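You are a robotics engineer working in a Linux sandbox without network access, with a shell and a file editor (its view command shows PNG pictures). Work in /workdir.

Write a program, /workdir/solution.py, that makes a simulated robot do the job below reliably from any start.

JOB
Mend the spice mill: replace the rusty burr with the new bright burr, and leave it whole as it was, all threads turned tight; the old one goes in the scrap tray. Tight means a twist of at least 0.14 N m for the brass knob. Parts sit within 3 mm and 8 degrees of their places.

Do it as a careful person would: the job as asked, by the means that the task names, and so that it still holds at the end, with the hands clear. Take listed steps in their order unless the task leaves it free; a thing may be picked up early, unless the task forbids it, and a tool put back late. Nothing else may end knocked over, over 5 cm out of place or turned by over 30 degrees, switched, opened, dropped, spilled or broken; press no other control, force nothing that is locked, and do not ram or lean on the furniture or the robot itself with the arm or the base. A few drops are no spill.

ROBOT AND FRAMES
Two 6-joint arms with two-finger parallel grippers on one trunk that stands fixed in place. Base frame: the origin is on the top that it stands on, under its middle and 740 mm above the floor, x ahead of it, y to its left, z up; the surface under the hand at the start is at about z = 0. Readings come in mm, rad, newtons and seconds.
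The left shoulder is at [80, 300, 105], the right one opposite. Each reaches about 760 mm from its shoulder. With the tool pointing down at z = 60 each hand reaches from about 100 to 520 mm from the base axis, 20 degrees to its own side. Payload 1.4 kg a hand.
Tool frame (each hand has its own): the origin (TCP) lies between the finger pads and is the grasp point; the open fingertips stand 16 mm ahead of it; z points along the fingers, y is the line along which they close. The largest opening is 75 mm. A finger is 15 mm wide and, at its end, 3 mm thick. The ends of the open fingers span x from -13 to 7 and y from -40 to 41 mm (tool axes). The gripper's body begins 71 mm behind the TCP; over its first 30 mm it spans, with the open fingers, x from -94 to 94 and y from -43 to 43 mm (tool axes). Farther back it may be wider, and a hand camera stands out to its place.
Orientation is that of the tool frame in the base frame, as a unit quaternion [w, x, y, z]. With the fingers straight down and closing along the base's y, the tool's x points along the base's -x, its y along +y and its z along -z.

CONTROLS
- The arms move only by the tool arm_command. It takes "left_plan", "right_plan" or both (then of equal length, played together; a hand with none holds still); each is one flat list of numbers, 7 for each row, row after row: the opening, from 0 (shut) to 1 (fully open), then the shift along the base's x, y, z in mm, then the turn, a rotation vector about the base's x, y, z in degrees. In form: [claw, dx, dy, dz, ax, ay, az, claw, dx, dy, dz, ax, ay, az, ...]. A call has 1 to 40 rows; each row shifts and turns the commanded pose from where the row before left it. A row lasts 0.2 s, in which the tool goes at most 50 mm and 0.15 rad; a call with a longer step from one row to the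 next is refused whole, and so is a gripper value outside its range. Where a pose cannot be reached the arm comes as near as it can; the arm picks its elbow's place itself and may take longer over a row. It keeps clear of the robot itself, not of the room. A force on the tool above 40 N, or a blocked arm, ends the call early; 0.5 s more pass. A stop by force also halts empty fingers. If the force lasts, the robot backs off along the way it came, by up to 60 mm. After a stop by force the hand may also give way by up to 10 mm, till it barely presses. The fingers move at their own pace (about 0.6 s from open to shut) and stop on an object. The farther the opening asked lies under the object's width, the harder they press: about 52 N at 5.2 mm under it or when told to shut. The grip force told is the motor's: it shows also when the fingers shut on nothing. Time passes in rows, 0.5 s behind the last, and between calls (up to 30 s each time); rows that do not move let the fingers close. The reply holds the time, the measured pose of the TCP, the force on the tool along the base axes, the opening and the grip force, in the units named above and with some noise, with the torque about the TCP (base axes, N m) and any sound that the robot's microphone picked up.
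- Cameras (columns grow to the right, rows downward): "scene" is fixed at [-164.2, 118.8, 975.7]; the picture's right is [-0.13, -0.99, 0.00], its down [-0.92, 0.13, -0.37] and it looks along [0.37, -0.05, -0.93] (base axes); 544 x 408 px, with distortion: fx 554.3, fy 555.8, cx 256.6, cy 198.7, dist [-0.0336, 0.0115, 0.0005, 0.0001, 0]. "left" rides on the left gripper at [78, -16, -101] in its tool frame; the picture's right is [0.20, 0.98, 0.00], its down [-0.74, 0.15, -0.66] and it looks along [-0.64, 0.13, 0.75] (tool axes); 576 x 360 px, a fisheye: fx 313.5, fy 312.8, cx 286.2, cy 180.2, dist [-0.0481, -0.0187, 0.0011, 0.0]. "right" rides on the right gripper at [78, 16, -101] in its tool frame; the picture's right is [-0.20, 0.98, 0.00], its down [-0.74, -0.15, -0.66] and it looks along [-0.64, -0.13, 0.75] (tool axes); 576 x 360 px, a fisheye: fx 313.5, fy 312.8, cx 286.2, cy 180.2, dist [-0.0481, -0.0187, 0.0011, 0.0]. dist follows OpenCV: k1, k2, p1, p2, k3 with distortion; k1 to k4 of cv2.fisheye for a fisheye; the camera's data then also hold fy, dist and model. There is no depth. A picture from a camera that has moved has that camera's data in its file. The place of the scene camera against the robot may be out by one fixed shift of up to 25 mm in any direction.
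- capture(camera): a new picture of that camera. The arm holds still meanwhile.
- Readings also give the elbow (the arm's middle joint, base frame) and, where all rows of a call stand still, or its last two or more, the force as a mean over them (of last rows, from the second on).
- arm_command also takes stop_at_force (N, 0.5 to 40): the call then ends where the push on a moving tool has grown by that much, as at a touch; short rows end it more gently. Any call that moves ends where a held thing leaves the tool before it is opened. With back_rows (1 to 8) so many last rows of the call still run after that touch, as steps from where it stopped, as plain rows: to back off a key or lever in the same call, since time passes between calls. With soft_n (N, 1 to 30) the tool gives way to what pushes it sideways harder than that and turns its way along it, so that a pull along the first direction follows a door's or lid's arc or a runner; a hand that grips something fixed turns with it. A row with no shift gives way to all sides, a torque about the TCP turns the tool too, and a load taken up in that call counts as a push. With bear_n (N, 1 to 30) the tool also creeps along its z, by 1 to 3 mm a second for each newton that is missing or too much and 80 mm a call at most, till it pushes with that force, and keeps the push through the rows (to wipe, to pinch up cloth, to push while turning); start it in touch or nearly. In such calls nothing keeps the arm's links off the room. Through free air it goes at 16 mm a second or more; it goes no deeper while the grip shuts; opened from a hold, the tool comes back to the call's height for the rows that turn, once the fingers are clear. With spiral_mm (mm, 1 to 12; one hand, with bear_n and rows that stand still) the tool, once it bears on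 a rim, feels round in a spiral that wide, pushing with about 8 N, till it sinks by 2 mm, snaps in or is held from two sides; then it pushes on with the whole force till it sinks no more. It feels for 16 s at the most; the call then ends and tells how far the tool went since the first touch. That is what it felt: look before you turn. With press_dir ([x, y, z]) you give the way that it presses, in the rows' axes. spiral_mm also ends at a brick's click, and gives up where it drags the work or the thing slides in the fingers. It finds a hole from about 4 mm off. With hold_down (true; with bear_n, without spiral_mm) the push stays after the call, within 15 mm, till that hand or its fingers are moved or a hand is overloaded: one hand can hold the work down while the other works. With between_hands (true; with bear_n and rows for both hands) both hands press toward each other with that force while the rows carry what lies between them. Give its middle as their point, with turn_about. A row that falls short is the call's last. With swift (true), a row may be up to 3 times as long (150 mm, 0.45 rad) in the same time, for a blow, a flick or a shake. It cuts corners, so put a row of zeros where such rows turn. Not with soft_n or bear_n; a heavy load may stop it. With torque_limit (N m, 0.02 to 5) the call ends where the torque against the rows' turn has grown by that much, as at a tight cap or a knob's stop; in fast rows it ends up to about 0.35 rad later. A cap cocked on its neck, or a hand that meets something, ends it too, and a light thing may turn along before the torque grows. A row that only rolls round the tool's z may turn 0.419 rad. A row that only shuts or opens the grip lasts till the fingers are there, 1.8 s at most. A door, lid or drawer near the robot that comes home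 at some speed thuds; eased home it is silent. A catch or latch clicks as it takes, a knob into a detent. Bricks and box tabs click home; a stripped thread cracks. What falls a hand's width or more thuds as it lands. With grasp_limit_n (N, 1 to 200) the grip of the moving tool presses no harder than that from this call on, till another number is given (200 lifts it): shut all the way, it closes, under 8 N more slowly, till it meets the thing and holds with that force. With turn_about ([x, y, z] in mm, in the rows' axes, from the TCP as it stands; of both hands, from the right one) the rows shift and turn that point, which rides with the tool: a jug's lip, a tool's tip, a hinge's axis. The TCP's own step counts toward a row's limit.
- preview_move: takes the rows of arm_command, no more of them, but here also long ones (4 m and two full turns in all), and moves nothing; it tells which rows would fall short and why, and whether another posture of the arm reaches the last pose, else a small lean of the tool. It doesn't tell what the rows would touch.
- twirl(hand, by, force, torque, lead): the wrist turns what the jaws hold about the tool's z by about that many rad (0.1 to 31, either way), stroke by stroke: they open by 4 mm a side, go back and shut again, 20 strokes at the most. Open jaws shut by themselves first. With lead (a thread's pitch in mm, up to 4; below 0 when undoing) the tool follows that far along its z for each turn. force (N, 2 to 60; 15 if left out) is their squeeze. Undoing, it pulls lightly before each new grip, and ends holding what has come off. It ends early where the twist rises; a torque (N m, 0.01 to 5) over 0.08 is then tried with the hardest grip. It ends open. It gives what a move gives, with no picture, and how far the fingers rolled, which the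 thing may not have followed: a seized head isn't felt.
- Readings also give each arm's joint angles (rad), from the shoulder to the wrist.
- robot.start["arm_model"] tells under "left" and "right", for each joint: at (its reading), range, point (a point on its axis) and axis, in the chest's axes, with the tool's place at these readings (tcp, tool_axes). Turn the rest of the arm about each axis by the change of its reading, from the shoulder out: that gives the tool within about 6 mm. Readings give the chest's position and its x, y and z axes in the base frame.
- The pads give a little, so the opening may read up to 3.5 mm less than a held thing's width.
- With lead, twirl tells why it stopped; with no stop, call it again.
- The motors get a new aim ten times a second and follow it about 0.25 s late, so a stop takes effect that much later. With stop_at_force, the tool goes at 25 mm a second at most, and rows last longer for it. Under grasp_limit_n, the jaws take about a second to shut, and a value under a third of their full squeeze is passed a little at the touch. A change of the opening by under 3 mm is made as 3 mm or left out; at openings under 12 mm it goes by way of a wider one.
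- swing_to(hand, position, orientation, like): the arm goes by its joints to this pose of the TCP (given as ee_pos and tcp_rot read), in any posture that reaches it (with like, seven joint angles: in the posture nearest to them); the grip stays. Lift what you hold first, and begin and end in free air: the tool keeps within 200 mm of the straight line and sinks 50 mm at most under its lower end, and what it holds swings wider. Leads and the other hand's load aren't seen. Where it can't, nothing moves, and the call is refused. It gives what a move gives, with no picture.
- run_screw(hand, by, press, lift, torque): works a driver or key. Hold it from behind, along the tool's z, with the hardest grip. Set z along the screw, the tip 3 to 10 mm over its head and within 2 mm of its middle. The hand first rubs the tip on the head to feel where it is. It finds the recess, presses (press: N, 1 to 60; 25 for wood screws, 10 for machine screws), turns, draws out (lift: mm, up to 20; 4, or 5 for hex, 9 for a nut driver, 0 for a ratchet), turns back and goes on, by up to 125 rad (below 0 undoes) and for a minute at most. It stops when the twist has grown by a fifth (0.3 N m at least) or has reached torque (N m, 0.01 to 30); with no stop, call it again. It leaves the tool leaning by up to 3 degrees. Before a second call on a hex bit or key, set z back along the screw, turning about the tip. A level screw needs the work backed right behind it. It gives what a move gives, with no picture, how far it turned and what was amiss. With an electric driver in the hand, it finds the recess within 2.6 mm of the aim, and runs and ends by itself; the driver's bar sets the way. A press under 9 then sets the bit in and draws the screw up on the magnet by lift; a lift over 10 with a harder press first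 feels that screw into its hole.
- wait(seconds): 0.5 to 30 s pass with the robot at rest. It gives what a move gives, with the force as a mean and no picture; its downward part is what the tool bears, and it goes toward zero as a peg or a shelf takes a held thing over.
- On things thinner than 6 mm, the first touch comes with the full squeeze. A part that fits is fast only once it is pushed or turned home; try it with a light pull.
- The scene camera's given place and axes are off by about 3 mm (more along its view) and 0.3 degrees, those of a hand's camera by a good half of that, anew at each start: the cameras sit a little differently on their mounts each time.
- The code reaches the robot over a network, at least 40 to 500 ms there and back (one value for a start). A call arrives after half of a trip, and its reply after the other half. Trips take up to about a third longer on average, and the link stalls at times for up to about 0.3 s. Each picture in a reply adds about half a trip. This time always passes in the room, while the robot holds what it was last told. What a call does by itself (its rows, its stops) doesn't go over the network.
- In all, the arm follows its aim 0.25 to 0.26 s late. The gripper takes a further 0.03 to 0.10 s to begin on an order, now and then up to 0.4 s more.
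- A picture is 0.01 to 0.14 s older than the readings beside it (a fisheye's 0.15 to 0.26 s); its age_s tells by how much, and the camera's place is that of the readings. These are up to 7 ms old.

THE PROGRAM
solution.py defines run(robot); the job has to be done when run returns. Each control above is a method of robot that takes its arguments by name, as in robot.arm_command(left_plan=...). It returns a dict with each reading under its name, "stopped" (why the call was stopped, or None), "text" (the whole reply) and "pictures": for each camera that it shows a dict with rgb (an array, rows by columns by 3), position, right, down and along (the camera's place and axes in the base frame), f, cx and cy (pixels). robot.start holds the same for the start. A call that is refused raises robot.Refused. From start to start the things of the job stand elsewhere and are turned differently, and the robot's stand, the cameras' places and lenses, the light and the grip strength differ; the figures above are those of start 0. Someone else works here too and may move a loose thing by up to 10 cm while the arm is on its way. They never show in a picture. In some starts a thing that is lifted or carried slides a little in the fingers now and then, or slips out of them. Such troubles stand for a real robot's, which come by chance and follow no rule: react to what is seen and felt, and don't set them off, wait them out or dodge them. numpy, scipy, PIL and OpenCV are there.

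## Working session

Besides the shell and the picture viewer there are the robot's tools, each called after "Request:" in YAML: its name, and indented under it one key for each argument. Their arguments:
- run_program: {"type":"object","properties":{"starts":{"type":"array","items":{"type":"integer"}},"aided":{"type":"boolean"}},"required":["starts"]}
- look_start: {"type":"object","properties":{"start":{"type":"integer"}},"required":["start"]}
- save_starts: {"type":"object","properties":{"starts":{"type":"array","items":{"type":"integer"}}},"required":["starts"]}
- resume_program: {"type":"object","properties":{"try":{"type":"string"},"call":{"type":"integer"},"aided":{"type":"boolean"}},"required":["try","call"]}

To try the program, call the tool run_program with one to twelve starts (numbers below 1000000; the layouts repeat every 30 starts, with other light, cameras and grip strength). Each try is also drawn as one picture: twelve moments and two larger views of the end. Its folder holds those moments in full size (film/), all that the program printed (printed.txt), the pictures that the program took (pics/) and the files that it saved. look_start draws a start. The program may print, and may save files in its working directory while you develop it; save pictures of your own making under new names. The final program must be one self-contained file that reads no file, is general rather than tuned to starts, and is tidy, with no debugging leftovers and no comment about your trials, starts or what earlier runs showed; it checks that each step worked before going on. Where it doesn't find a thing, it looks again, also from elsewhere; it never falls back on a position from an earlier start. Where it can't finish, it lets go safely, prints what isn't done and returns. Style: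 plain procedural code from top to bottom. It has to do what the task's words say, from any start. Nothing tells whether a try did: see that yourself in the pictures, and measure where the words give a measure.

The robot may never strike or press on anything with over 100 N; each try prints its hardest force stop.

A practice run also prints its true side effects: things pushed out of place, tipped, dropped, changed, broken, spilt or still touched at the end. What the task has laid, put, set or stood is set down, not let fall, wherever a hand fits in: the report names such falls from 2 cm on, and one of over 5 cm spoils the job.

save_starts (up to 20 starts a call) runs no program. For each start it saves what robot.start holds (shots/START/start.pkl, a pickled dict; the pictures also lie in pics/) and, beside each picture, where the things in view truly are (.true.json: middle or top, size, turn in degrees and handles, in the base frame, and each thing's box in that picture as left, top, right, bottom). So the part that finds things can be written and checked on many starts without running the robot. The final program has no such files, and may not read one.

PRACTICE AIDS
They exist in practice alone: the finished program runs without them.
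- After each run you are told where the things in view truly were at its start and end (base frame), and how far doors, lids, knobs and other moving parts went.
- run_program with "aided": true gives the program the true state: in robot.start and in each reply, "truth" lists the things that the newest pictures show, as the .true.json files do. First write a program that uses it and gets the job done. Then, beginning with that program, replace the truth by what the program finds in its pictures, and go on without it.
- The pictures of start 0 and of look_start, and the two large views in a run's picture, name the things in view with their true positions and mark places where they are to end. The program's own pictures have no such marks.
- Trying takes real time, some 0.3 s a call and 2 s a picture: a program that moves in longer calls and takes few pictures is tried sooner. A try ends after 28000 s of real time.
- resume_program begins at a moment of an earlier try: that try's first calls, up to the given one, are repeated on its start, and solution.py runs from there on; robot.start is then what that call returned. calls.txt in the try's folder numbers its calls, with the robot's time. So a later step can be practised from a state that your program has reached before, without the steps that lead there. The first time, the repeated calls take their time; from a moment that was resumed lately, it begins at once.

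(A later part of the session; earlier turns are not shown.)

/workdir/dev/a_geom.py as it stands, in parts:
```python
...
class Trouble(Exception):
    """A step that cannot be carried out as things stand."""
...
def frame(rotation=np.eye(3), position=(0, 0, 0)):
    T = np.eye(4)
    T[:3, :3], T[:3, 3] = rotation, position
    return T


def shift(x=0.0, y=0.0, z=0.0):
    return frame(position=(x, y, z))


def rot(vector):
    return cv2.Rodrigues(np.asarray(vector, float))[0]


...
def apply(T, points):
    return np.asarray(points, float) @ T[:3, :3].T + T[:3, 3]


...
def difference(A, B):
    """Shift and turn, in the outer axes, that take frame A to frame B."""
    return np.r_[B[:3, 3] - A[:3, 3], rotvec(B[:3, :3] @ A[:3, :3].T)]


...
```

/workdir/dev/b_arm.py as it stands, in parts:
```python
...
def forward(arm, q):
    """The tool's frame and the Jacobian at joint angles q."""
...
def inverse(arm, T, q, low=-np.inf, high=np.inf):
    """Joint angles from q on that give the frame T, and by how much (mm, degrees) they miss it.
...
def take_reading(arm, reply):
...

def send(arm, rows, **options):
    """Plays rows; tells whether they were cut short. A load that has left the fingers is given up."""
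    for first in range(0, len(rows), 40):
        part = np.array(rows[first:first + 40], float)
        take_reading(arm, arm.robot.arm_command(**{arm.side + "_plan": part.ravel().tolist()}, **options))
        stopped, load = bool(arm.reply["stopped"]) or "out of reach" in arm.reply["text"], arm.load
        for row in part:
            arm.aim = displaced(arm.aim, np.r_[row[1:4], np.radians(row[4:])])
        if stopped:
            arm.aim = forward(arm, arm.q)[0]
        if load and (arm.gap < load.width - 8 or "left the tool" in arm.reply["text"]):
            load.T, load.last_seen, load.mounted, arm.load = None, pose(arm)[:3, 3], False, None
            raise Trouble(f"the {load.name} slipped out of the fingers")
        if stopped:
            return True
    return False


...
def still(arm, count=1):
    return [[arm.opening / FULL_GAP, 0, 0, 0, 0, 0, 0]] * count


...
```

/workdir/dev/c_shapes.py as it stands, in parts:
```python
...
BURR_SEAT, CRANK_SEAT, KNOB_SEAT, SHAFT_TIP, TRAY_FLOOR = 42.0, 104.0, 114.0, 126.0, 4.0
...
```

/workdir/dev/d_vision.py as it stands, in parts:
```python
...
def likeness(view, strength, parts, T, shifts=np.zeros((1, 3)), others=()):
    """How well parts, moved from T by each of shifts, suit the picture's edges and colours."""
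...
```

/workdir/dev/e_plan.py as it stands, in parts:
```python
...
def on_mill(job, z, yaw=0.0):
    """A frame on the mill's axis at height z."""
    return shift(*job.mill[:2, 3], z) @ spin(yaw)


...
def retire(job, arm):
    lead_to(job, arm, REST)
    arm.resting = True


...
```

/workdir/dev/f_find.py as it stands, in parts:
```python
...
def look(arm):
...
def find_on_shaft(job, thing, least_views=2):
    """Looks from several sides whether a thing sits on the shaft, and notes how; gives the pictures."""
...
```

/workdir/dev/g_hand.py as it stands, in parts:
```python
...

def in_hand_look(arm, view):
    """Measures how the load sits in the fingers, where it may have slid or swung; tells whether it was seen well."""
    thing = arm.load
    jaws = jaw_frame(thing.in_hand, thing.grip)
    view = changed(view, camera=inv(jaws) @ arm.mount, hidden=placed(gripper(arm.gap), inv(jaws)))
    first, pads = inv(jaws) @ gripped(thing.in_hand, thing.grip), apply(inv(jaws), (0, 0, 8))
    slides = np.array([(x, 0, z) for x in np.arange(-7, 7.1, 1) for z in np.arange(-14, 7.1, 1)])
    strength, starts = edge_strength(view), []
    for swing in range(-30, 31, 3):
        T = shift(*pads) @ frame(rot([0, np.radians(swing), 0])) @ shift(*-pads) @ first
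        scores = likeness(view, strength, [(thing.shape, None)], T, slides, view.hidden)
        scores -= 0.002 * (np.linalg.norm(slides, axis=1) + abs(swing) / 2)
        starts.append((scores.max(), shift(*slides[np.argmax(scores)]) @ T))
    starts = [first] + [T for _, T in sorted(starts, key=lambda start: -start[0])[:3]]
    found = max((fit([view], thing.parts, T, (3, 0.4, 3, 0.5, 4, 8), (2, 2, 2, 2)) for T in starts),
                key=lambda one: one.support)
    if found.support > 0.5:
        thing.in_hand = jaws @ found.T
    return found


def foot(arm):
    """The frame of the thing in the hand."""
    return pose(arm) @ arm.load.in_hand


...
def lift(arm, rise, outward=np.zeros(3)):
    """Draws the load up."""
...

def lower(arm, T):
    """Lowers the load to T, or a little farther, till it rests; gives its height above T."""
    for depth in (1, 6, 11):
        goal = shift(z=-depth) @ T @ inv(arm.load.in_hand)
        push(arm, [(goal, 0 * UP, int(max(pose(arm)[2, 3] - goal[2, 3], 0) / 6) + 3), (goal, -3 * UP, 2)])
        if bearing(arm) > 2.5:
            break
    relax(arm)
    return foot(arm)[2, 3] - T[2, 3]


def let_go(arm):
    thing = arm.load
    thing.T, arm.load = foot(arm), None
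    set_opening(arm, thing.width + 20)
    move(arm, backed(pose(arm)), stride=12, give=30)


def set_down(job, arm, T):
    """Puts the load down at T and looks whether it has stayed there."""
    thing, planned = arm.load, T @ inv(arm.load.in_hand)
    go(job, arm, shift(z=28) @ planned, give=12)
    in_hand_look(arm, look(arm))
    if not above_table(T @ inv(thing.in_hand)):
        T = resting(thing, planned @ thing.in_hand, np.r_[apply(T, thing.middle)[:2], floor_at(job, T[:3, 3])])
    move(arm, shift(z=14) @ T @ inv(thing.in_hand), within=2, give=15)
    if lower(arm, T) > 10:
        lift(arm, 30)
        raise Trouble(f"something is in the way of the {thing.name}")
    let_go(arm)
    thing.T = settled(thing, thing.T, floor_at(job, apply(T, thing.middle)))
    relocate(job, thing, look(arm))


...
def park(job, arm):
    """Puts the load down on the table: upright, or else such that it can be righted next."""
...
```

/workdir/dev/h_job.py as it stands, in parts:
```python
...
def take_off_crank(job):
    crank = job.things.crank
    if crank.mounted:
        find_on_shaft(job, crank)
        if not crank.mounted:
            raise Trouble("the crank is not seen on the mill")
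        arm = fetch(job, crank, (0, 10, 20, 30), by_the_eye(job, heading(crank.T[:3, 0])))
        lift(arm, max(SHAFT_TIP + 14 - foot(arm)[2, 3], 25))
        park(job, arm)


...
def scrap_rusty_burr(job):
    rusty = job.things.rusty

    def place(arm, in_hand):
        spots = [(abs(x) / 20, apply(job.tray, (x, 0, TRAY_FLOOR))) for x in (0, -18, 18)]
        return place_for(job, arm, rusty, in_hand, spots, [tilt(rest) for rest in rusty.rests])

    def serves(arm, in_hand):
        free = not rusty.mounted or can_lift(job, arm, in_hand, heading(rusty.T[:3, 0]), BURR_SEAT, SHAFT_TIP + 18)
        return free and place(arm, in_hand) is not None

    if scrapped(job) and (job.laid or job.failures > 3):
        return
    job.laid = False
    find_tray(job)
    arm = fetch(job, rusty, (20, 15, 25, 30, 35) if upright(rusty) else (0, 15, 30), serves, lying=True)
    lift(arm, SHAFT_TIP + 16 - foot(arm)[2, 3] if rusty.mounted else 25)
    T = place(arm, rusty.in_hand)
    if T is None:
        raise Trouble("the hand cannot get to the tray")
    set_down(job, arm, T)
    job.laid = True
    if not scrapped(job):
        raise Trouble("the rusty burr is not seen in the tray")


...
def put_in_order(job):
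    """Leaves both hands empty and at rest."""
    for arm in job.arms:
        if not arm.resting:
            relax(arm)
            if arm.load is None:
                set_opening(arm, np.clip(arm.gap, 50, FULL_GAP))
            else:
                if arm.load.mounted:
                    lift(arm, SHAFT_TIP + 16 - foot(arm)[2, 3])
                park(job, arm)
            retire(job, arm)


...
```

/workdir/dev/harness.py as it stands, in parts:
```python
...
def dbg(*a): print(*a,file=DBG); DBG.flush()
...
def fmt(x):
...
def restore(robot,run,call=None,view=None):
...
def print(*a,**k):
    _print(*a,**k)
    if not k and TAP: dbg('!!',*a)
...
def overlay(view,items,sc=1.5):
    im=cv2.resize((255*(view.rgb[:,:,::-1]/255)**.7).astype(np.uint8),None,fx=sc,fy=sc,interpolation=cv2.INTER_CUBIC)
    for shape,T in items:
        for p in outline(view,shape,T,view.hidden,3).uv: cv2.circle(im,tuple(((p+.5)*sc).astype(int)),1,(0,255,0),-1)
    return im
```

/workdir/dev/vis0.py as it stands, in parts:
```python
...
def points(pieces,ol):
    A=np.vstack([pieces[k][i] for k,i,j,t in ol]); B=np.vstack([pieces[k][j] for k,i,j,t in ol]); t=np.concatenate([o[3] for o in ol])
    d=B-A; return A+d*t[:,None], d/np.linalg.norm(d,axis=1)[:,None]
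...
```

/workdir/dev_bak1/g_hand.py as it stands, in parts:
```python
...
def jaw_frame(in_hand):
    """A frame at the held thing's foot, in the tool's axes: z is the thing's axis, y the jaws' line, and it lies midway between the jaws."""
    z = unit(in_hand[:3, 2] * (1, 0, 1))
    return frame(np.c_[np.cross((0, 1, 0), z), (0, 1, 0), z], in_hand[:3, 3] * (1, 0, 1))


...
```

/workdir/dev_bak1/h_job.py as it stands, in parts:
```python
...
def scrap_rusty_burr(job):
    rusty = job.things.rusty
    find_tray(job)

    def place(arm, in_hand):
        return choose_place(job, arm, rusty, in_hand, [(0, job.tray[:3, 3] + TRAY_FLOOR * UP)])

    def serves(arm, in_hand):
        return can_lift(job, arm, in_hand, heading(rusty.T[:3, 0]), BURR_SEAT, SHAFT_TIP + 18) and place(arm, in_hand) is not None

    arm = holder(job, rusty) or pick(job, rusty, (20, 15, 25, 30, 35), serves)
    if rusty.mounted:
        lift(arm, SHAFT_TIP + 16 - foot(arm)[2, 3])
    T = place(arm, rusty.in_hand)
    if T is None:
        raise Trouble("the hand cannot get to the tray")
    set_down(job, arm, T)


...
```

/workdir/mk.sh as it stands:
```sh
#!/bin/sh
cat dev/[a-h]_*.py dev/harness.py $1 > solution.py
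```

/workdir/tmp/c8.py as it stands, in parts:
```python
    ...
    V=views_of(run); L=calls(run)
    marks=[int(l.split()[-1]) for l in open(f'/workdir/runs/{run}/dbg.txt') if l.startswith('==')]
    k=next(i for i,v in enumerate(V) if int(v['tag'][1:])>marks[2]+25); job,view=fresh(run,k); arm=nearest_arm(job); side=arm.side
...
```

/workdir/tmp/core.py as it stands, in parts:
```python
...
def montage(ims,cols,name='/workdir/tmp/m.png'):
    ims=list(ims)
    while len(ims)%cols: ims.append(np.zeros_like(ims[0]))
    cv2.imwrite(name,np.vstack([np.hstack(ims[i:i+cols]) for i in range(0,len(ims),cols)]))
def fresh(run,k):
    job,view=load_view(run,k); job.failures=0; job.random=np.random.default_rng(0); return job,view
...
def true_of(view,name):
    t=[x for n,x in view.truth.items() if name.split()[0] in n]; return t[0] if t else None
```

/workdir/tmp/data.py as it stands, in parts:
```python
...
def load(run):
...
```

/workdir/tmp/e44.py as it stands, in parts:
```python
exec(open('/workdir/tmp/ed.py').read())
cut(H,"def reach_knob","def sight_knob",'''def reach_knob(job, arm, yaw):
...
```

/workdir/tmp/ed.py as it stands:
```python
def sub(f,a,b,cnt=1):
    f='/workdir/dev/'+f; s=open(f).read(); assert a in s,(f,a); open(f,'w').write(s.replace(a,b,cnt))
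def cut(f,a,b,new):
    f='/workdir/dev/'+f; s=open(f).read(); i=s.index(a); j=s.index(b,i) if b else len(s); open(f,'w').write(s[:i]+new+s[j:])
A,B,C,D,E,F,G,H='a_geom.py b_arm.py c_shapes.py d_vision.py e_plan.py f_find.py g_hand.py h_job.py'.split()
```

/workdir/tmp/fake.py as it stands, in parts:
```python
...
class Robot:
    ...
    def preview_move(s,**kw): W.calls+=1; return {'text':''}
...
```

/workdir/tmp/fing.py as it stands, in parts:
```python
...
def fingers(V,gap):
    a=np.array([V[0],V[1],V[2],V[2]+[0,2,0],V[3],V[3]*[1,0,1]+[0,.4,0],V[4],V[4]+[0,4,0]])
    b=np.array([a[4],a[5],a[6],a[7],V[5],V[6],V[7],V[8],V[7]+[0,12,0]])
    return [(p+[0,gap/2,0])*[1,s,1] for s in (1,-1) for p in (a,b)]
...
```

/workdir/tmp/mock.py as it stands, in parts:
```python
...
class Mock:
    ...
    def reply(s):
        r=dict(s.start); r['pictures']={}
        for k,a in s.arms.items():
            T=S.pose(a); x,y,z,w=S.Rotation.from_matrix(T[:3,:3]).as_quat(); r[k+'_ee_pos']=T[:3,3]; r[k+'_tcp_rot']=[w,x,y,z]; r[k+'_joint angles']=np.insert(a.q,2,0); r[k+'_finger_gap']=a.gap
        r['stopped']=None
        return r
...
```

```bash
cd /workdir && cat dev/d_vision.py
```

```text
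# ---------------------------------------------------------------- pictures

def project(view, points):
    """Pixels of points that are given in the camera's axes."""
    lens, k = view.lens, view.lens["dist"]
    x, y, z = points[..., 0], points[..., 1], points[..., 2]
    if lens["model"] == "fisheye":
        r = np.hypot(x, y) + 1e-9
        t = np.arctan2(r, z)
        s = t * (1 + k[0] * t ** 2 + k[1] * t ** 4 + k[2] * t ** 6 + k[3] * t ** 8) / r
        u, v = x * s, y * s
    else:
        x, y = x / z, y / z
        r2 = x * x + y * y
        s = 1 + k[0] * r2 + k[1] * r2 ** 2 + k[4] * r2 ** 3
        u = x * s + 2 * k[2] * x * y + k[3] * (r2 + 2 * x * x)
        v = y * s + 2 * k[3] * x * y + k[2] * (r2 + 2 * y * y)
    return np.stack([lens["f"] * u + lens["cx"], lens["fy"] * v + lens["cy"]], -1)


def pixels(view, points):
    return project(view, apply(inv(view.camera), points))


def sight_lines(view, uv):
    """Unit directions, in the base axes, of the lines of sight through pixels."""
    lens = view.lens
    K = np.array([[lens["f"], 0, lens["cx"]], [0, lens["fy"], lens["cy"]], [0, 0, 1]])
    undistort = cv2.fisheye.undistortPoints if lens["model"] == "fisheye" else cv2.undistortPoints
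    flat = undistort(np.asarray(uv, float).reshape(-1, 1, 2), K, np.array(lens["dist"], float)).reshape(-1, 2)
    return unit(np.c_[flat, np.ones(len(flat))]) @ view.camera[:3, :3].T


def at_height(view, uv, z):
    lines, eye = sight_lines(view, uv), view.camera[:3, 3]
    return eye + lines * ((z - eye[2]) / np.minimum(lines[:, 2:], -1e-3))


def lookup(image, uv):
    uv = np.asarray(uv, np.float32)
    flat = uv.reshape(-1, uv.shape[-2], 2)
    out = np.concatenate([cv2.remap(image, flat[k:k + 30000], None, cv2.INTER_LINEAR, borderMode=cv2.BORDER_REPLICATE)
                          for k in range(0, len(flat), 30000)])
    return out.reshape(uv.shape[:-1] + image.shape[2:])


def in_picture(view, uv, margin=4):
    height, width = view.rgb.shape[:2]
    u, v = uv[..., 0], uv[..., 1]
    inside = (u > margin) & (u < width - margin) & (v > margin) & (v < height - margin)
    if view.lens["model"] == "fisheye":
        inside &= np.hypot(u - view.lens["cx"], v - view.lens["cy"]) < 290
    return inside


def entry(piece, eye, points, grow):
    """How far along the way from eye to each point the grown piece begins (inf where it is missed)."""
    start = piece.planes[:, :3] @ eye + piece.planes[:, 3] - grow
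    slope = (points - eye) @ piece.planes[:, :3].T
    with np.errstate(divide="ignore", invalid="ignore"):
        t = -start / slope
    enter, leave = np.where(slope < 0, t, 0).max(1), np.where(slope >= 0, t, np.inf).min(1)
    return np.where(enter < leave, enter, np.inf)


def visible(view, points, pieces):
    """Which of points the picture shows, past the fingers and pieces."""
    uv = pixels(view, points)
    shown = in_picture(view, uv) & (lookup(view.free.astype(np.float32), uv[:, None])[:, 0] > 0.5)
    for piece in pieces:
        if not piece.mark:
            shown[shown] = entry(piece, view.camera[:3, 3], points[shown], 0.0) > 1
    return shown


def outline(view, shape, T, others=(), spacing=2.0):
    """Visible points of the contours of a shape at T: in its own axes, as pixels, with outward normals."""
    to_camera, eye = inv(view.camera) @ T, apply(inv(T), view.camera[:3, 3])
    points, along, owner = [], [], []
    for k, piece in enumerate(shape):
        seen = apply(to_camera, piece.corners)
        flat = view.lens["f"] * seen[:, :2] / np.maximum(seen[:, 2:], 5)
        loop = cv2.convexHull(flat.astype(np.float32), returnPoints=False).ravel()
        loop = np.r_[loop, loop[0]]
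        arc = np.r_[0, np.cumsum(np.linalg.norm(np.diff(project(view, seen[loop]), axis=0), axis=1) + 1e-6)]
        stops = np.arange(min(spacing, arc[-1]) / 2, arc[-1], spacing)
        edge = np.searchsorted(arc, stops) - 1
        way = np.diff(piece.corners[loop], axis=0)[edge]
        points.append(piece.corners[loop[edge]] + way * ((stops - arc[edge]) / np.diff(arc)[edge])[:, None])
        along.append(unit(way))
        owner.append(np.full(len(stops), k))
    points, along, owner = np.vstack(points), np.vstack(along), np.concatenate(owner)
    uv = project(view, apply(to_camera, points))
    shown, outer = in_picture(view, uv) & (apply(to_camera, points)[:, 2] > 10), np.ones(len(points), bool)
    marks = np.array([piece.mark for piece in shape])[owner]
    for k, piece in enumerate(shape):
        if not piece.mark:
            depth = np.where(owner == k, np.inf, entry(piece, eye, points, np.where(marks, -0.3, 0.4)[:, None]))
            shown &= depth > 1
            outer &= np.isinf(depth) & ~marks
    for piece in others:
        if not piece.mark:
            shown &= entry(piece, view.camera[:3, 3], apply(T, points), 1.0) > 1
    tangent = unit(project(view, apply(to_camera, points + 0.1 * along)) - uv)
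    return SimpleNamespace(points=points[shown], uv=uv[shown], normals=np.c_[tangent[:, 1], -tangent[:, 0]][shown],
                           outer=outer[shown])


def outlines(view, parts, T, others, spacing):
    """The colour cue and the outline of each of parts, (shape, cue) pairs, that shows."""
    for k, (shape, cue) in enumerate(parts):
        around = [piece for j, part in enumerate(parts) if j != k for piece in placed(part[0], T)]
        line = outline(view, shape, T, [*others, *around], spacing)
        if len(line.uv):
            yield cue, line


def cue_edges(cue, uv, normals, reach):
    """For each contour point: where, along its normal, the cue drops most, and by how much."""
    s = np.arange(-reach - 3, reach + 3.1, 0.5)
    total = np.cumsum(lookup(cue, uv[:, None] + normals[:, None] * s[:, None]), axis=1)
    drop, s = (2 * total[:, 6:-6] - total[:, :-12] - total[:, 12:]) / 6, s[6:-6] + 0.25
    best = np.argmax(drop * np.exp(-(s / reach) ** 2 / 4), axis=1)
    return s[best], drop[np.arange(len(best)), best]


def colour_edges(rgb, uv, normals):
    """For each contour point: the nearby step in colour, to a fraction of a pixel, and its size."""
    s = np.arange(-3.5, 3.6, 0.25)
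    line = lookup(rgb, uv[:, None] + normals[:, None] * s[:, None])
    step = line[:, 2:8].mean(1) - line[:, -8:-2].mean(1)
    level, s = np.einsum("nsk,nk->ns", line, unit(step)), s[2:-2]
    slope = np.maximum(level[:, :-4] - level[:, 4:], 0)
    steepest = s[np.argmax(slope * np.exp(-s * s / 8), axis=1)]
    slope = np.maximum(slope - 0.4 * slope.max(1, keepdims=True), 0) * (np.abs(s - steepest[:, None]) < 1.6)
    return (slope * s).sum(1) / (slope.sum(1) + 1e-9), np.linalg.norm(step, axis=1)


def ramp(x, low, high):
    return np.clip((x - low) / (high - low), 0, 1).astype(np.float32)


def cover(view, pieces):
    """The pixels that pieces take up, with a narrow border."""
    mask = np.zeros(view.rgb.shape[:2], np.uint8)
    for piece in pieces:
        points = apply(inv(view.camera), scatter([piece])) if not piece.mark else np.zeros((0, 3))
        points = points[unit(points)[:, 2] > 0.3]
        if len(points) > 2:
            cv2.fillConvexPoly(mask, cv2.convexHull(project(view, points).astype(np.int32)), 1)
    return cv2.dilate(mask, np.ones((7, 7))) > 0


def standing_out(channel):
    """A colour channel less what it is in the wider surroundings."""
    small = np.uint8(np.clip(128 + 200 * channel[::4, ::4], 0, 255))
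    return channel - (cv2.resize(cv2.medianBlur(small, 33), channel.shape[::-1]) - 128.0) / 200


def new_view(picture, camera, hidden):
    """A picture with its colours judged against the table's, which fills most of it."""
    view = SimpleNamespace(lens=picture, rgb=picture["rgb"].astype(np.float32), camera=camera, hidden=hidden)
    height, width = view.rgb.shape[:2]
    grid = np.stack(np.meshgrid(np.arange(width), np.arange(height)), -1)
    view.free = ~cover(view, hidden) & in_picture(view, grid, 0)
    spots = grid[::6, ::6][view.free[::6, ::6]]
    ground = at_height(view, spots, 0)
    near = np.hypot(ground[:, 0] - 150, ground[:, 1] / 2) < 250
    spots = spots[near] if near.sum() > 200 else spots
    logs = np.log(cv2.GaussianBlur(view.rgb, (0, 0), 0.7) + 8)
    channels = np.dstack([logs.mean(2), logs[..., 0] - logs[..., 1], logs[..., 1] - logs[..., 2]])
    light, red, yellow = np.moveaxis(channels - np.median(channels[spots[:, 1], spots[:, 0]], axis=0), 2, 0)
    view.light, view.red, view.yellow = light, red, yellow
    view.cues = {"red": (0.6 * ramp(red, 0.06, 0.18) + 0.4 * ramp(red, 0.18, 0.45)) * ramp(yellow, 0.45, 0.2)
                 * ramp(red - yellow, 0, 0.1),
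                 "brass": ramp(yellow, 0.3, 0.6),
                 "rust": ramp(red, 0.2, 0.35) * ramp(yellow, 0.08, 0.18) * ramp(yellow, 0.65, 0.5),
                 "wood": ramp(yellow, 0.05, 0.12) * ramp(red, 0.02, 0.06) * ramp(light, -0.4, -0.1),
                 "tin": ramp(red, -0.02, -0.05) * ramp(yellow, 0.04, 0.0) * ramp(light, -1.0, -0.7),
                 "steel": np.maximum(ramp(standing_out(light), 0.06, 0.2), ramp(standing_out(yellow), -0.015, -0.04))
                 * ramp(red, 0.12, 0.06) * ramp(yellow, 0.12, 0.06) * ramp(light, -0.5, -0.25),
                 "paper": np.max([ramp(yellow, -0.025, -0.05), ramp(light, 0.25, 0.4), ramp(red, 0.06, 0.12)], axis=0),
                 "black": ramp(light, -0.6, -1.0) * ramp(red, 0.35, 0.15) * ramp(yellow, 0.45, 0.25)}
    return view


def changed(view, **changes):
    return SimpleNamespace(**{**vars(view), **changes})


def edges_near(view, parts, T, reach, others):
    """The contour points of parts at T, their normals, the edges within reach of them, and how clear these are."""
    found = [np.zeros((0, 8))]
    for cue, line in outlines(view, parts, T, [*view.hidden, *others], 2.0 if reach < 6 else 4.0):
        if cue is None or reach < 3:
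            offset, contrast = colour_edges(view.rgb, line.uv, line.normals)
            weight = ramp(contrast, 4, 25)
        else:
            offset, drop = cue_edges(view.cues[cue], line.uv, line.normals, reach)
            weight = ramp(drop, 0.2, 0.5) * line.outer
        found.append(np.c_[line.points, line.normals, line.uv + line.normals * offset[:, None], weight])
    return np.split(np.vstack(found), [3, 5, 7], axis=1)


def misses(view, T, points, normals, targets, weights):
    """How far contour points lie from their edges, the edges' weights, and how the points move with T."""
    to_camera, world = inv(view.camera), apply(T, points)
    uv = project(view, apply(to_camera, world))
    slope = np.stack([((project(view, apply(to_camera, world + 0.01 * e)) - uv) * normals).sum(1) * 100
                      for e in np.eye(3)], 1)
    return ((targets - uv) * normals).sum(1), weights[:, 0], np.c_[slope, np.cross(world - T[:3, 3], slope)]


def fit(views, parts, T, spread, reaches, others=()):
    """Moves the frame T of parts, (shape, cue) pairs, till their contours lie on the pictures' edges.

    spread is how far T may be out (mm, degrees); reaches (pixels) are the searches, from wide to fine.
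    """
    first, prior = T, np.diag(1 / np.r_[spread[:3], np.radians(spread[3:])] ** 2)
    for reach in reaches:
        edges, noise = [edges_near(view, parts, T, reach, others) for view in views], max(0.5, reach / 4)
        for _ in range(4):
            miss, weights, J = map(np.concatenate, zip(*(misses(view, T, *seen) for view, seen in zip(views, edges))))
            if not len(miss):
                return SimpleNamespace(T=first, information=prior, count=0, support=0.0)
            w = weights / (1 + (miss / noise) ** 2) / (2 * noise) ** 2
            information = J.T @ (J * w[:, None]) + prior
            T = displaced(T, np.linalg.solve(information, J.T @ (w * miss) - prior @ difference(first, T)))
    return SimpleNamespace(T=T, information=information, count=len(miss),
                           support=float(np.mean((np.abs(miss) < 1.5 * noise) & (weights > 0.2))))


def edge_strength(view, mask=True, grow=1):
    """For eight directions, stacked one under the other: how clearly the colour changes that way at each pixel."""
    logs = np.log(cv2.GaussianBlur(view.rgb, (0, 0), 0.9) + 25)
    gx, gy = (cv2.Sobel(logs, cv2.CV_32F, *order, scale=1 / 8) for order in ((1, 0), (0, 1)))
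    layers = []
    for a in np.arange(8) * np.pi / 8:
        across, along = (np.linalg.norm(gx * float(np.cos(b)) + gy * float(np.sin(b)), axis=2)
                         for b in (a, a + np.pi / 2))
        layers.append(np.sqrt(ramp(across - along, 0.004, 0.08)) * (view.free & mask))
    return cv2.dilate(np.vstack(layers), np.ones((grow, grow)))


def likeness(view, strength, parts, T, shifts=np.zeros((1, 3)), others=()):
    """How well parts, moved from T by each of shifts, suit the picture's edges and colours."""
    to_camera, total, count = inv(view.camera), np.zeros(len(shifts)), 8
    for cue, line in outlines(view, parts, T, others, 4.0):
        seen = apply(to_camera @ T, line.points) + (shifts @ to_camera[:3, :3].T)[:, None]
        uv = project(view, seen.astype(np.float32))
        layer = np.round(np.arctan2(line.normals[:, 1], line.normals[:, 0]) * 8 / np.pi) % 8
        score = lookup(strength, uv + np.c_[0 * layer, layer * view.rgb.shape[0]])
        if cue:
            inside, outside = (lookup(view.cues[cue], uv + side * line.normals) for side in (-3, 3))
            score = 0.6 * score + 0.4 * np.where(line.outer, inside - outside, np.maximum(inside, outside))
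        total, count = total + (score * in_picture(view, uv)).sum(1), count + len(line.uv)
    return total / count


def likeness_in_all(views, strengths, parts, T, shifts=np.zeros((1, 3)), others=()):
    return np.mean([likeness(view, strength, parts, T, shifts, others + view.hidden)
                    for view, strength in zip(views, strengths)], axis=0)


def slide(view, parts, T, span, others=()):
    """Shifts T across the line of sight, by up to span pixels, to where the parts' contours suit their cues best."""
    steps = np.arange(-span, span + 1, 2)
    shifts = np.stack(np.meshgrid(steps, steps), -1).reshape(-1, 1, 2)
    score = -1e-3 * np.linalg.norm(shifts[:, 0], axis=1)
    for shape, cue in parts:
        line = outline(view, shape, T, others, 5.0)
        uv, out = line.uv[line.outer], line.normals[line.outer] * 3
        if cue and len(uv):
            image = cv2.blur(view.cues[cue] * view.free, (3, 3))
            score += (lookup(image, uv - out + shifts) - lookup(image, uv + out + shifts)).sum(1)
    eye = view.camera[:3, 3]
    line = sight_lines(view, pixels(view, T[:3, 3]) + shifts[np.argmax(score)])[0]
    return frame(T[:3, :3], eye + line * np.linalg.norm(T[:3, 3] - eye)), score.max()
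```

```bash
cd /workdir && grep -n "swing_to" -B3 -A6 dev/ex2.py | head -40; cat > dev/ex19.py <<'E'
def main(robot):
    job=restore(robot,'046_start433',call=167)
    arm=job.arms[0]
    def show(tag): print(tag,np.round(arm.q,3),'aim',np.round(inverse(arm,arm.aim,arm.q)[0],3),[l[-100:] for l in arm.reply['text'].split('\n') if 'reach' in l or 'allow' in l])
    print('sag',arm.sag)
    arm.opening=50; arm.aim=forward(arm,arm.q)[0]; show('start')
    for back in (0,0.005,0.01,0.02,0.04,0.08):
        q=arm.q.copy(); q[3]-=back
        d=difference(arm.aim,forward(arm,q)[0])
        print(back,robot.preview_move(left_plan=[1,*d[:3],*np.degrees(d[3:])])['text'][:200])
    q=arm.q.copy(); q[3]=1.47; T=forward(arm,q)[0]
    x,y,z,w=Rotation.from_matrix(T[:3,:3]).as_quat()
    try:
        r=robot.swing_to(hand='left',position=T[:3,3].tolist(),orientation=[w,x,y,z],like=arm.reply['left_joint angles'])
        take_reading(arm,r); arm.aim=T; show('swing'); print(r['text'][:400])
    except robot.Refused as e: print('refused',e)
    send(arm,still(arm,3)); show('still')
    for up in (0.04,0.05,0.06,0.065,0.07,0.08):
        q2=q.copy(); q2[3]+=up
        d=difference(arm.aim,forward(arm,q2)[0])
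        print(q2[3],robot.preview_move(left_plan=[1,*d[:3],*np.degrees(d[3:])])['text'][:200])
    retire(job,arm); show('retired')
E
./mk.sh dev/ex19.py; grep -n "==" runs/046_start433/dbg.txt
```

```text
20-                rows+= [1,*(d/2),0,0,0]*2
21-            S['r']=robot.arm_command(left_plan=[float(v) for v in rows]); rec('dither')
22-    S['r']=robot.wait(seconds=5); rec('wait')
23:    S['r']=robot.swing_to(hand=h,position=[230,120,200],orientation=[float(v) for v in np.roll(Rot.from_matrix(R).as_quat(),1)]); rec('swing'); print(S['r']['text'])
24-    print(robot.preview_move(left_plan=[1,0,0,200,0,0,0])['text'])
25-    pickle.dump((robot.start['arm_model'],LOG),open('log.pkl','wb'))
1:== wake_up at call 0
2:== survey at call 6
10:== unscrew_knob at call 37
16:== take_off_crank at call 126
26:== scrap_rusty_burr at call 150
58:== put_in_order at call 195
83:== let_go_here at call 227
```

```bash
cd /workdir && python3 - <<'E'
s=open('dev/ex19.py').read()
s=s.replace("job=restore(robot,'046_start433',call=167)","job=restore(robot,'046_start433',call=150); job.things.rusty.T=on_mill(job,BURR_SEAT,-149); job.arms[0].resting=False")
open('dev/ex19.py','w').write(s)
E
./mk.sh dev/ex19.py
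```

```text
(no output)
```

Request:
resume_program:
  try: "046_start433"
  call: 171
  aided: true

```text
start 433: the program ran to its end; ended at 458 s after 15 calls; force stops 1, the hardest at 40 N; side effects: sm worn was dropped, not set down; picture: runs/047_start433/film.png
truly, at the start (base frame, mm): bright burr middle [289.0, 57.0, 36.0], turned 107.0 degrees; mill crank middle [185.0, 45.0, 123.0], turned -90.0 degrees; brass knob middle [185.0, 80.0, 124.0], turned -90.0 degrees; rusty burr middle [185.0, 80.0, 78.0], turned -90.0 degrees; scrap tray top [190.0, -120.0, 4.0], turned -90.0 degrees; mill leaflet middle [487.0, 117.0, 133.0], turned -78.0 degrees; scrap tray middle [190.0, -120.0, 13.0], turned -90.0 degrees
truly, at the end (base frame, mm): bright burr middle [289.0, 57.0, 36.0], turned 107.0 degrees; mill crank middle [282.0, 389.0, 21.0], turned 22.0 degrees; brass knob middle [256.0, 216.0, 10.0], turned -143.0 degrees; rusty burr middle [185.0, 80.0, 78.0], turned -149.0 degrees; scrap tray top [190.0, -120.0, 4.0], turned -90.0 degrees; scrap tray middle [190.0, -120.0, 13.0], turned -90.0 degrees; mill leaflet middle [487.0, 117.0, 133.0], turned -78.0 degrees
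sag [ 0.01  0.   -0.01  0.01  0.   -0.  ]
start [1.12 0.15 1.38 1.54 1.76 0.37] aim [1.12 0.15 1.38 1.54 1.76 0.37] ['the arm can: row 1 (row 1: joint 4 at its end (1 is at the shoulder); short by 4.0 mm and 0.017 rad)', "left joints allow a turn about the tool's z of: [0.0, 0.0]"]
0 every row is in reach
0.005 every row is in reach
0.01 every row is in reach
0.02 left hand would fall short: row 1 (row 1: joint 4 at its end (1 is at the shoulder); short by 5.0 mm and 0.017 rad; no clear posture reaches the last pose from here; it does with the tool turned by [-
0.04 every row is in reach
0.08 every row is in reach
swing [1.12 0.15 1.38 1.5  1.76 0.38] aim [1.12 0.15 1.38 1.47 1.76 0.37] []
time_s: 451.2
left_ee_pos: [198.4, 44.8, 192.6]
left_tcp_rot: [0.106, 0.357, 0.928, 0.028]
left_ft_force: [0.2, -0.8, 0.3]
left_wrist_torque: [0.06, 0.01, 0.0]
left_finger_gap: 50.1
left_grip_force: 0.0
left_joint angles: [1.124, 0.154, 0.0, 1.375, 1.497, 1.756, 0.377]
left_elbow: [86.2, 245.0, 366.0]
right_ee_pos: [192.1, -364.0, 199.1]
right_tcp_rot: [0.21, 0.211, 0.953, -0.056]
right_ft_force: 
still [1.13 0.15 1.37 1.49 1.76 0.38] aim [1.12 0.15 1.38 1.47 1.76 0.37] ["left joints allow a turn about the tool's z of: [2.618, -1.745]"]
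1.51 every row is in reach
1.52 every row is in reach
1.53 every row is in reach
1.535 every row is in reach
1.54 every row is in reach
1.55 every row is in reach
retired [-0.43 -0.65  1.95  1.41  1.57 -0.  ] aim [-0.44 -0.65  1.96  1.39  1.56 -0.02] ["left joints allow a turn about the tool's z of: [2.443, -2.443]"]
```

```bash
cd /workdir && cp -r dev tmp/dev_046 && grep -n "^def " dev/f_find.py && sed -n '/^def find_on_shaft/,/^def /p;/^def spot_on_shaft/,/^def /p;/^def seated/,/^def /p;/^def look/,/^def /p' dev/f_find.py; cat tmp/c31.py; cat tmp/core.py
```

```text
8:def look(arm):
17:def renew(view):
24:def wake(arm):
41:def plan_lookouts(arm):
53:def prospects(arm, cameras, points, near, far):
63:def look_at(job, points, near, far, arms=None, weights=1.0, unlike=()):
90:def table_grid(z, step):
95:def level_map(view, z, step, known=(), reach=480):
104:def near_to(points, near, radius=36):
109:def moved(image, dx, dy):
113:def peak(score):
117:def calibrate(job):
135:def sight_mill(job, view, span=16):
164:def crank_sweep(job):
168:def spot_on_shaft(job, thing, views):
185:def look_over_mill(job, views, radius):
192:def find_on_shaft(job, thing, least_views=2):
205:def evidence(job, view, cue, points, known):
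216:def likely_frames(job, thing, views, known):
250:def spot_in_mill(job, thing, views):
269:def find_in_mill(job, thing):
277:def seated(thing):
281:def mill_at(job, views, spot):
290:def find_mill(job):
308:def study_mill(job):
332:def map_background(job, views):
348:def match(view, parts, frames, spots, known, whole=False):
370:def spot_tray(job, view, near=None):
383:def square_yaw(view, T, others=()):
390:def floor_at(job, points):
396:def spot_bore(job, view, near=None):
410:def spot_lying(job, view, thing, near=None):
433:def alike(points, A, B):
440:def search(job, name, spot, points, around, views=()):
465:def find_tray(job, views=()):
470:def find(job, thing, views=()):
def look(arm):
    picture = arm.robot.capture(camera=arm.side)["pictures"][arm.side]
    axes = Rotation.from_matrix(np.array([picture["right"], picture["down"], picture["along"]]).T).as_matrix()
    arm.q = inverse(arm, frame(axes, picture["position"]) @ inv(CAMERA_MOUNT[arm.side]), arm.q)[0]
    view = new_view(picture, pose(arm) @ arm.mount, placed(gripper(arm.gap), pose(arm)))
    view.arm, view.q, view.tool = arm, arm.q, pose(arm)
    return view


def renew(view):
def look_at(job, points, near, far, arms=None, weights=1.0, unlike=()):
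    """Takes the picture that shows most of points, from another side than the views unlike.

    Gives it together with how well it shows each point.
    """
    points, options = np.reshape(points, (-1, 3)), []
    blocking = [] if job.mill is None else [turned((45, 0), (52, RIM), at=job.mill[:2, 3])]
    for arm in arms or [arm for arm in job.arms if arm.load is None]:
        quality = prospects(arm, arm.cameras, points, near, far)
        effort = np.abs(np.array(arm.lookouts) - arm.q).max(1) + 2 * arm.resting
        liking = 1 - 0.04 * effort - 0.3 * min(job.failures, 1) * job.random.random(len(effort))
        for view in unlike:
            liking *= 0.3 + 0.7 * ramp(np.linalg.norm(arm.cameras[:, :3, 3] - view.camera[:3, 3], axis=1), 0, 120)
        for k in np.argsort(-(quality * weights).sum(1) * liking)[:200]:
            for piece in blocking:
                quality[k] *= entry(piece, arm.cameras[k, :3, 3], points, 3.0) > 0.97
            options.append(((quality[k] * weights).sum() * liking[k], arm, arm.lookouts[k], quality[k]))
    scene, hand = obstacles(job), open_hand(FULL_GAP)
    for score, arm, q, quality in sorted(options, key=lambda option: -option[0]):
        if score > 0 and clearance(scene, apply(pose(arm, q), hand)) > TRAVEL_MARGIN + 6 and route(job, arm, q, 10):
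            travel(job, arm, q)
            if arm.opening < FULL_GAP:
                set_opening(arm, FULL_GAP)
            return look(arm), quality
    raise Trouble("there is no place to look from")


def table_grid(z, step):
def spot_on_shaft(job, thing, views):
    """The frame of a thing that views show on the mill's shaft, in its seat or a little higher; or None."""
    others = placed_things(job, [thing]) + placed(SHAFT, job.mill)
    parts = [(BURR, None)] if thing.seat == BURR_SEAT else thing.parts
    strengths, rises, best = [edge_strength(view, grow=2) for view in views], np.arange(-3, 14)[:, None] * UP, (0, None)
    for yaw in range(0, 360 if thing is job.things.crank else 90, 4):
        T = on_mill(job, thing.seat, yaw)
        scores = likeness_in_all(views, strengths, parts, T, rises, others)
        best = max(best, (scores.max(), shift(*rises[np.argmax(scores)]) @ T), key=lambda one: one[0])
    score, T = best
    job.score = score
    if score < (0.45 if parts[0][1] else 0.6):
        return None
    fits = [fit([view], parts, T, (2, 2, 2, 3, 3, 15), (2, 2, 2, 2), others) for view in views]
    return T @ spin(np.median([heading((inv(T) @ found.T)[:3, 0]) for found in fits]))


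def look_over_mill(job, views, radius):
def look_over_mill(job, views, radius):
    """Adds a picture of the top of the mill, from a new side, to views."""
    top = [apply(on_mill(job, z, yaw), (r, 0, 0)) for z, r in ((RIM, 40), (130, radius)) for yaw in range(0, 360, 45)]
    views.append(look_at(job, top, 110 + radius, 310 + radius, [nearest_arm(job)], unlike=views)[0])
    sight_mill(job, views[-1])


def find_on_shaft(job, thing, least_views=2):
def find_on_shaft(job, thing, least_views=2):
    """Looks from several sides whether a thing sits on the shaft, and notes how; gives the pictures."""
    views, is_crank = [], thing is job.things.crank
    job.unknown = [crank_sweep(job)] if thing.T is None or job.things.crank.mounted else []
    thing.T, thing.mounted, thing.last_seen = None, False, job.mill[:3, 3]
    while thing.T is None and len(views) < 4:
        look_over_mill(job, views, 80 if is_crank else 35)
        if len(views) >= least_views:
            thing.T = spot_on_shaft(job, thing, views[-2:])
    thing.mounted, job.unknown = thing.T is not None, []
    return views


def evidence(job, view, cue, points, known):
def seated(thing):
    return thing.mounted and thing.T[2, 3] < thing.seat + 3.5


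def mill_at(job, views, spot):
exec(open('/workdir/tmp/core.py').read())
run=sys.argv[1]; IM=[]
for k in map(int,sys.argv[2:]):
    job,v=fresh(run,k); IM.append(overlay(v,[(TRUNK,np.eye(4))]+[(t.shape,t.T) for t in vars(job.things).values() if t.T is not None],1.1))
montage(IM,2)
import glob, pickle, os, sys
_src=''.join(open(f).read() for f in sorted(glob.glob('/workdir/dev/[a-h]_*.py')))+open('/workdir/dev/harness.py').read().replace("open('dbg.txt','w')","open('/dev/null','w')").replace("for _n in '","for _n in [] and '").replace("look=look","look=look")
exec(_src)
def fake(start): return SimpleNamespace(start=start)
def load_view(run,k):
    """(job, view) as they were when view k was taken"""
    V=pickle.load(open(f'/workdir/runs/{run}/views.pkl','rb')); v=V[k]
    job=restore(None,run,view=k); arm=job.arms[v['side']=='right']
    view=new_view(v['pic'],v['tool']@v['mount'],placed(gripper(v['gap']),v['tool'])); view.arm,view.q,view.tool,view.truth=arm,v['q'],v['tool'],v['truth']
    return job,view
def calls(run): return pickle.load(open(f'/workdir/runs/{run}/log.pkl','rb'))[1]
def montage(ims,cols,name='/workdir/tmp/m.png'):
    ims=list(ims)
    while len(ims)%cols: ims.append(np.zeros_like(ims[0]))
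    cv2.imwrite(name,np.vstack([np.hstack(ims[i:i+cols]) for i in range(0,len(ims),cols)]))
def fresh(run,k):
    job,view=load_view(run,k); job.failures=0; job.random=np.random.default_rng(0); return job,view
def views_of(run): return pickle.load(open(f'/workdir/runs/{run}/views.pkl','rb'))
def true_of(view,name):
    t=[x for n,x in view.truth.items() if name.split()[0] in n]; return t[0] if t else None
```

```bash
cd /workdir && python3 - <<'E'
exec(open('tmp/ed.py').read())
sub(B,'''def send(arm, rows, **options):''','''def ease_off(arm):
    """Takes the joints back from the ends of their ranges, where rows can no longer move them."""
    arm.aim = forward(arm, np.clip(arm.q, *(arm.limits + (0.05, -0.05)).T))[0]
    x, y, z, w = Rotation.from_matrix(arm.aim[:3, :3]).as_quat()
    take_reading(arm, arm.robot.swing_to(hand=arm.side, position=arm.aim[:3, 3].tolist(), orientation=[w, x, y, z],
                                         like=list(arm.reply[arm.side + "_joint angles"])))


def send(arm, rows, **options):''')
sub(B,'''        stopped, load = bool(arm.reply["stopped"]) or "out of reach" in arm.reply["text"], arm.load
''','''        text, load = arm.reply["text"], arm.load
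        stopped = bool(arm.reply["stopped"]) or "out of reach" in text
''')
sub(B,'''        if load and (arm.gap < load.width - 8 or "left the tool" in arm.reply["text"]):''','''        if stopped and "at its end" in text:
            ease_off(arm)
        if load and (arm.gap < load.width - 8 or "left the tool" in text):''')
sub(G,'''    slides = np.array([(x, 0, z) for x in np.arange(-7, 7.1, 1) for z in np.arange(-14, 7.1, 1)])
''','''    farthest = max(14, round(0.6 * np.ptp(thing.points[:, 2])))
    slides = np.array([(x, 0, z) for x in range(-7, 8) for z in range(-farthest, 8)])
''')
sub(G,'''        T = shift(*pads) @ frame(rot([0, np.radians(swing), 0])) @ shift(*-pads) @ first
        scores = likeness(view, strength, [(thing.shape, None)], T, slides, view.hidden)
        scores -= 0.002 * (np.linalg.norm(slides, axis=1) + abs(swing) / 2)
        starts.append((scores.max(), shift(*slides[np.argmax(scores)]) @ T))
''','''        turn = frame(rot([0, np.radians(swing), 0]))
        T, shifts = shift(*pads) @ turn @ shift(*-pads) @ first, apply(turn, slides)
        scores = likeness(view, strength, [(thing.shape, None)], T, shifts, view.hidden)
        scores -= 0.002 * (np.linalg.norm(slides, axis=1) + abs(swing) / 2)
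        starts.append((scores.max(), shift(*shifts[np.argmax(scores)]) @ T))
''')
sub(G,'''def lower(arm, T):''','''def draw_off(arm):
    """Lifts the load off the shaft and looks whether it is clear of the tip, as it may have slid in the fingers."""
    lift(arm, max(SHAFT_TIP + 16 - foot(arm)[2, 3], 25))
    in_hand_look(arm, look(arm))
    if foot(arm)[2, 3] < SHAFT_TIP - 3:
        arm.load.mounted = True
        raise Trouble(f"the {arm.load.name} has slid down in the fingers")


def lower(arm, T):''')
sub(G,'''def set_down(job, arm, T):''','''def put_back(job, arm):
    """Lowers a load that is still on the shaft, and lets go of it there."""
    thing = arm.load
    lower(arm, shift(z=thing.seat - foot(arm)[2, 3]) @ foot(arm))
    let_go(arm)
    find_on_shaft(job, thing)


def set_down(job, arm, T):''')
sub(H,'''        lift(arm, max(SHAFT_TIP + 14 - foot(arm)[2, 3], 25))
''','''        draw_off(arm)
''')
sub(H,'''    lift(arm, SHAFT_TIP + 16 - foot(arm)[2, 3] if rusty.mounted else 25)
''','''    if rusty.mounted:
        draw_off(arm)
    else:
        lift(arm, 25)
''')
sub(H,'''            else:
                if arm.load.mounted:
                    lift(arm, SHAFT_TIP + 16 - foot(arm)[2, 3])
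                park(job, arm)
''','''            elif arm.load.mounted:
                put_back(job, arm)
            else:
                park(job, arm)
''')
E
cat > tmp/c40.py <<'E'
# old against new in_hand_look on the views of earlier runs
exec(open('/workdir/tmp/core.py').read())
import re,time
new=in_hand_look
old_src=open('/workdir/tmp/dev_046/g_hand.py').read(); i=old_src.index('def in_hand_look'); j=old_src.index('def foot')
exec(old_src[i:j]); old=in_hand_look
n=0; ts=[0,0]
for run in sys.argv[1:]:
    run=os.path.basename(run)
    for k in map(int,re.findall(r'in_hand_look\(\w+ view(\d+)\)',open(f'/workdir/runs/{run}/dbg.txt').read())):
        out=[]
        for m,f in enumerate((old,new)):
            job,v=fresh(run,k); t=time.time(); r=f(v.arm,v); ts[m]+=time.time()-t; out.append((r.support,v.arm.load.in_hand))
        d=difference(out[0][1],out[1][1]); n+=1
        if np.linalg.norm(d[:3])>0.6 or (np.degrees(np.linalg.norm(d[3:]))>2 and 'crank' in v.arm.load.name): print(run,k,v.arm.load.name,'%.2f %.2f'%(out[0][0],out[1][0]),d[:3],np.degrees(d[3:]))
print(n,ts)
E
(OMP_NUM_THREADS=1 timeout 550 python3 tmp/c40.py runs/046_* runs/045_start41[2-7] > tmp/o1.txt 2>&1 &  OMP_NUM_THREADS=1 timeout 550 python3 tmp/c40.py runs/043_* runs/042_start35[0-8] > tmp/o2.txt 2>&1; wait); cat tmp/o1.txt tmp/o2.txt
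```

```text
046_start423 21 crank 0.83 0.82 [-0.85  0.06  1.11] [-0.02 -0.61 -0.03]
046_start428 30 bright burr 0.68 0.64 [-3.89 -0.14 -8.23] [-0.55 -6.98 -0.44]
046_start429 33 crank 0.71 0.70 [ 0.53  0.02 -0.66] [0.01 0.95 0.02]
045_start412 26 rusty burr 0.59 0.59 [0.18 0.1  0.95] [-0.46  2.56 -1.62]
045_start413 26 rusty burr 0.61 0.61 [0.05 0.16 0.98] [-0.73  2.03 -2.29]
117 [37.62426400184631, 41.80775570869446]
043_start386 42 crank 0.70 0.70 [-0.42  0.08  0.54] [ 0.08 -0.68  0.1 ]
043_start389 29 bright burr 0.54 0.47 [-3.03  0.16  4.89] [1.22 1.04 3.85]
043_start389 33 crank 0.70 0.70 [ 0.52 -0.06 -0.7 ] [-0.08  0.65 -0.04]
042_start357 33 crank 0.69 0.69 [-0.55 -0.04  0.69] [ 0.02 -0.87 -0.04]
129 [39.83429789543152, 44.80143904685974]
```

```bash
cd /workdir && cat > tmp/c41.py <<'E'
exec(open('/workdir/tmp/core.py').read())
new=in_hand_look
old_src=open('/workdir/tmp/dev_046/g_hand.py').read(); i=old_src.index('def in_hand_look'); j=old_src.index('def foot')
exec(old_src[i:j]); old=in_hand_look
IM=[]
for a in sys.argv[1:]:
    run,k=a.split(':'); k=int(k)
    for f in (old,new):
        job,v=fresh(run,k); b=v.arm.load.in_hand.copy(); r=f(v.arm,v); jaws=jaw_frame(b,v.arm.load.grip)
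        print(a,r.support,r.count,fmt(r.T),difference(b,jaws@r.T)[:3],fmt(v.tool@jaws@r.T),true_of(v,v.arm.load.name)['centre'],true_of(v,v.arm.load.name)['tilt'])
        im=overlay(v,[(v.arm.load.shape,v.tool@jaws@r.T)],3); IM.append(im[380:1000,560:1160])
montage(IM,2)
E
python3 tmp/c41.py 046_start428:30 043_start389:29
```

```text
046_start428:30 0.6761133603238867 247 <-8.0 0.1 -79.5 y146.8 t7.4> [7.4  0.1  3.49] <58.9 122.6 25.4 y117.1 t6.0> [52.0, 119.0, 67.0] 2
046_start428:30 0.6360153256704981 261 <-2.2 -0.0 -72.5 y147.3 t0.4> [ 3.52 -0.04 -4.74] <63.8 119.6 32.5 y117.5 t1.1> [52.0, 119.0, 67.0] 2
043_start389:29 0.5363321799307958 289 <-4.3 -0.2 -44.2 y127.3 t1.0> [ 3.03 -0.16 -4.89] <207.6 49.5 147.7 y94.9 t0.6> [207.0, 44.0, 183.0] 1
043_start389:29 0.4708171206225681 257 <-3.2 0.2 -47.1 y116.8 t3.5> [ 2.81  0.19 -1.83] <208.7 49.3 144.8 y84.4 t4.5> [207.0, 44.0, 183.0] 1
```

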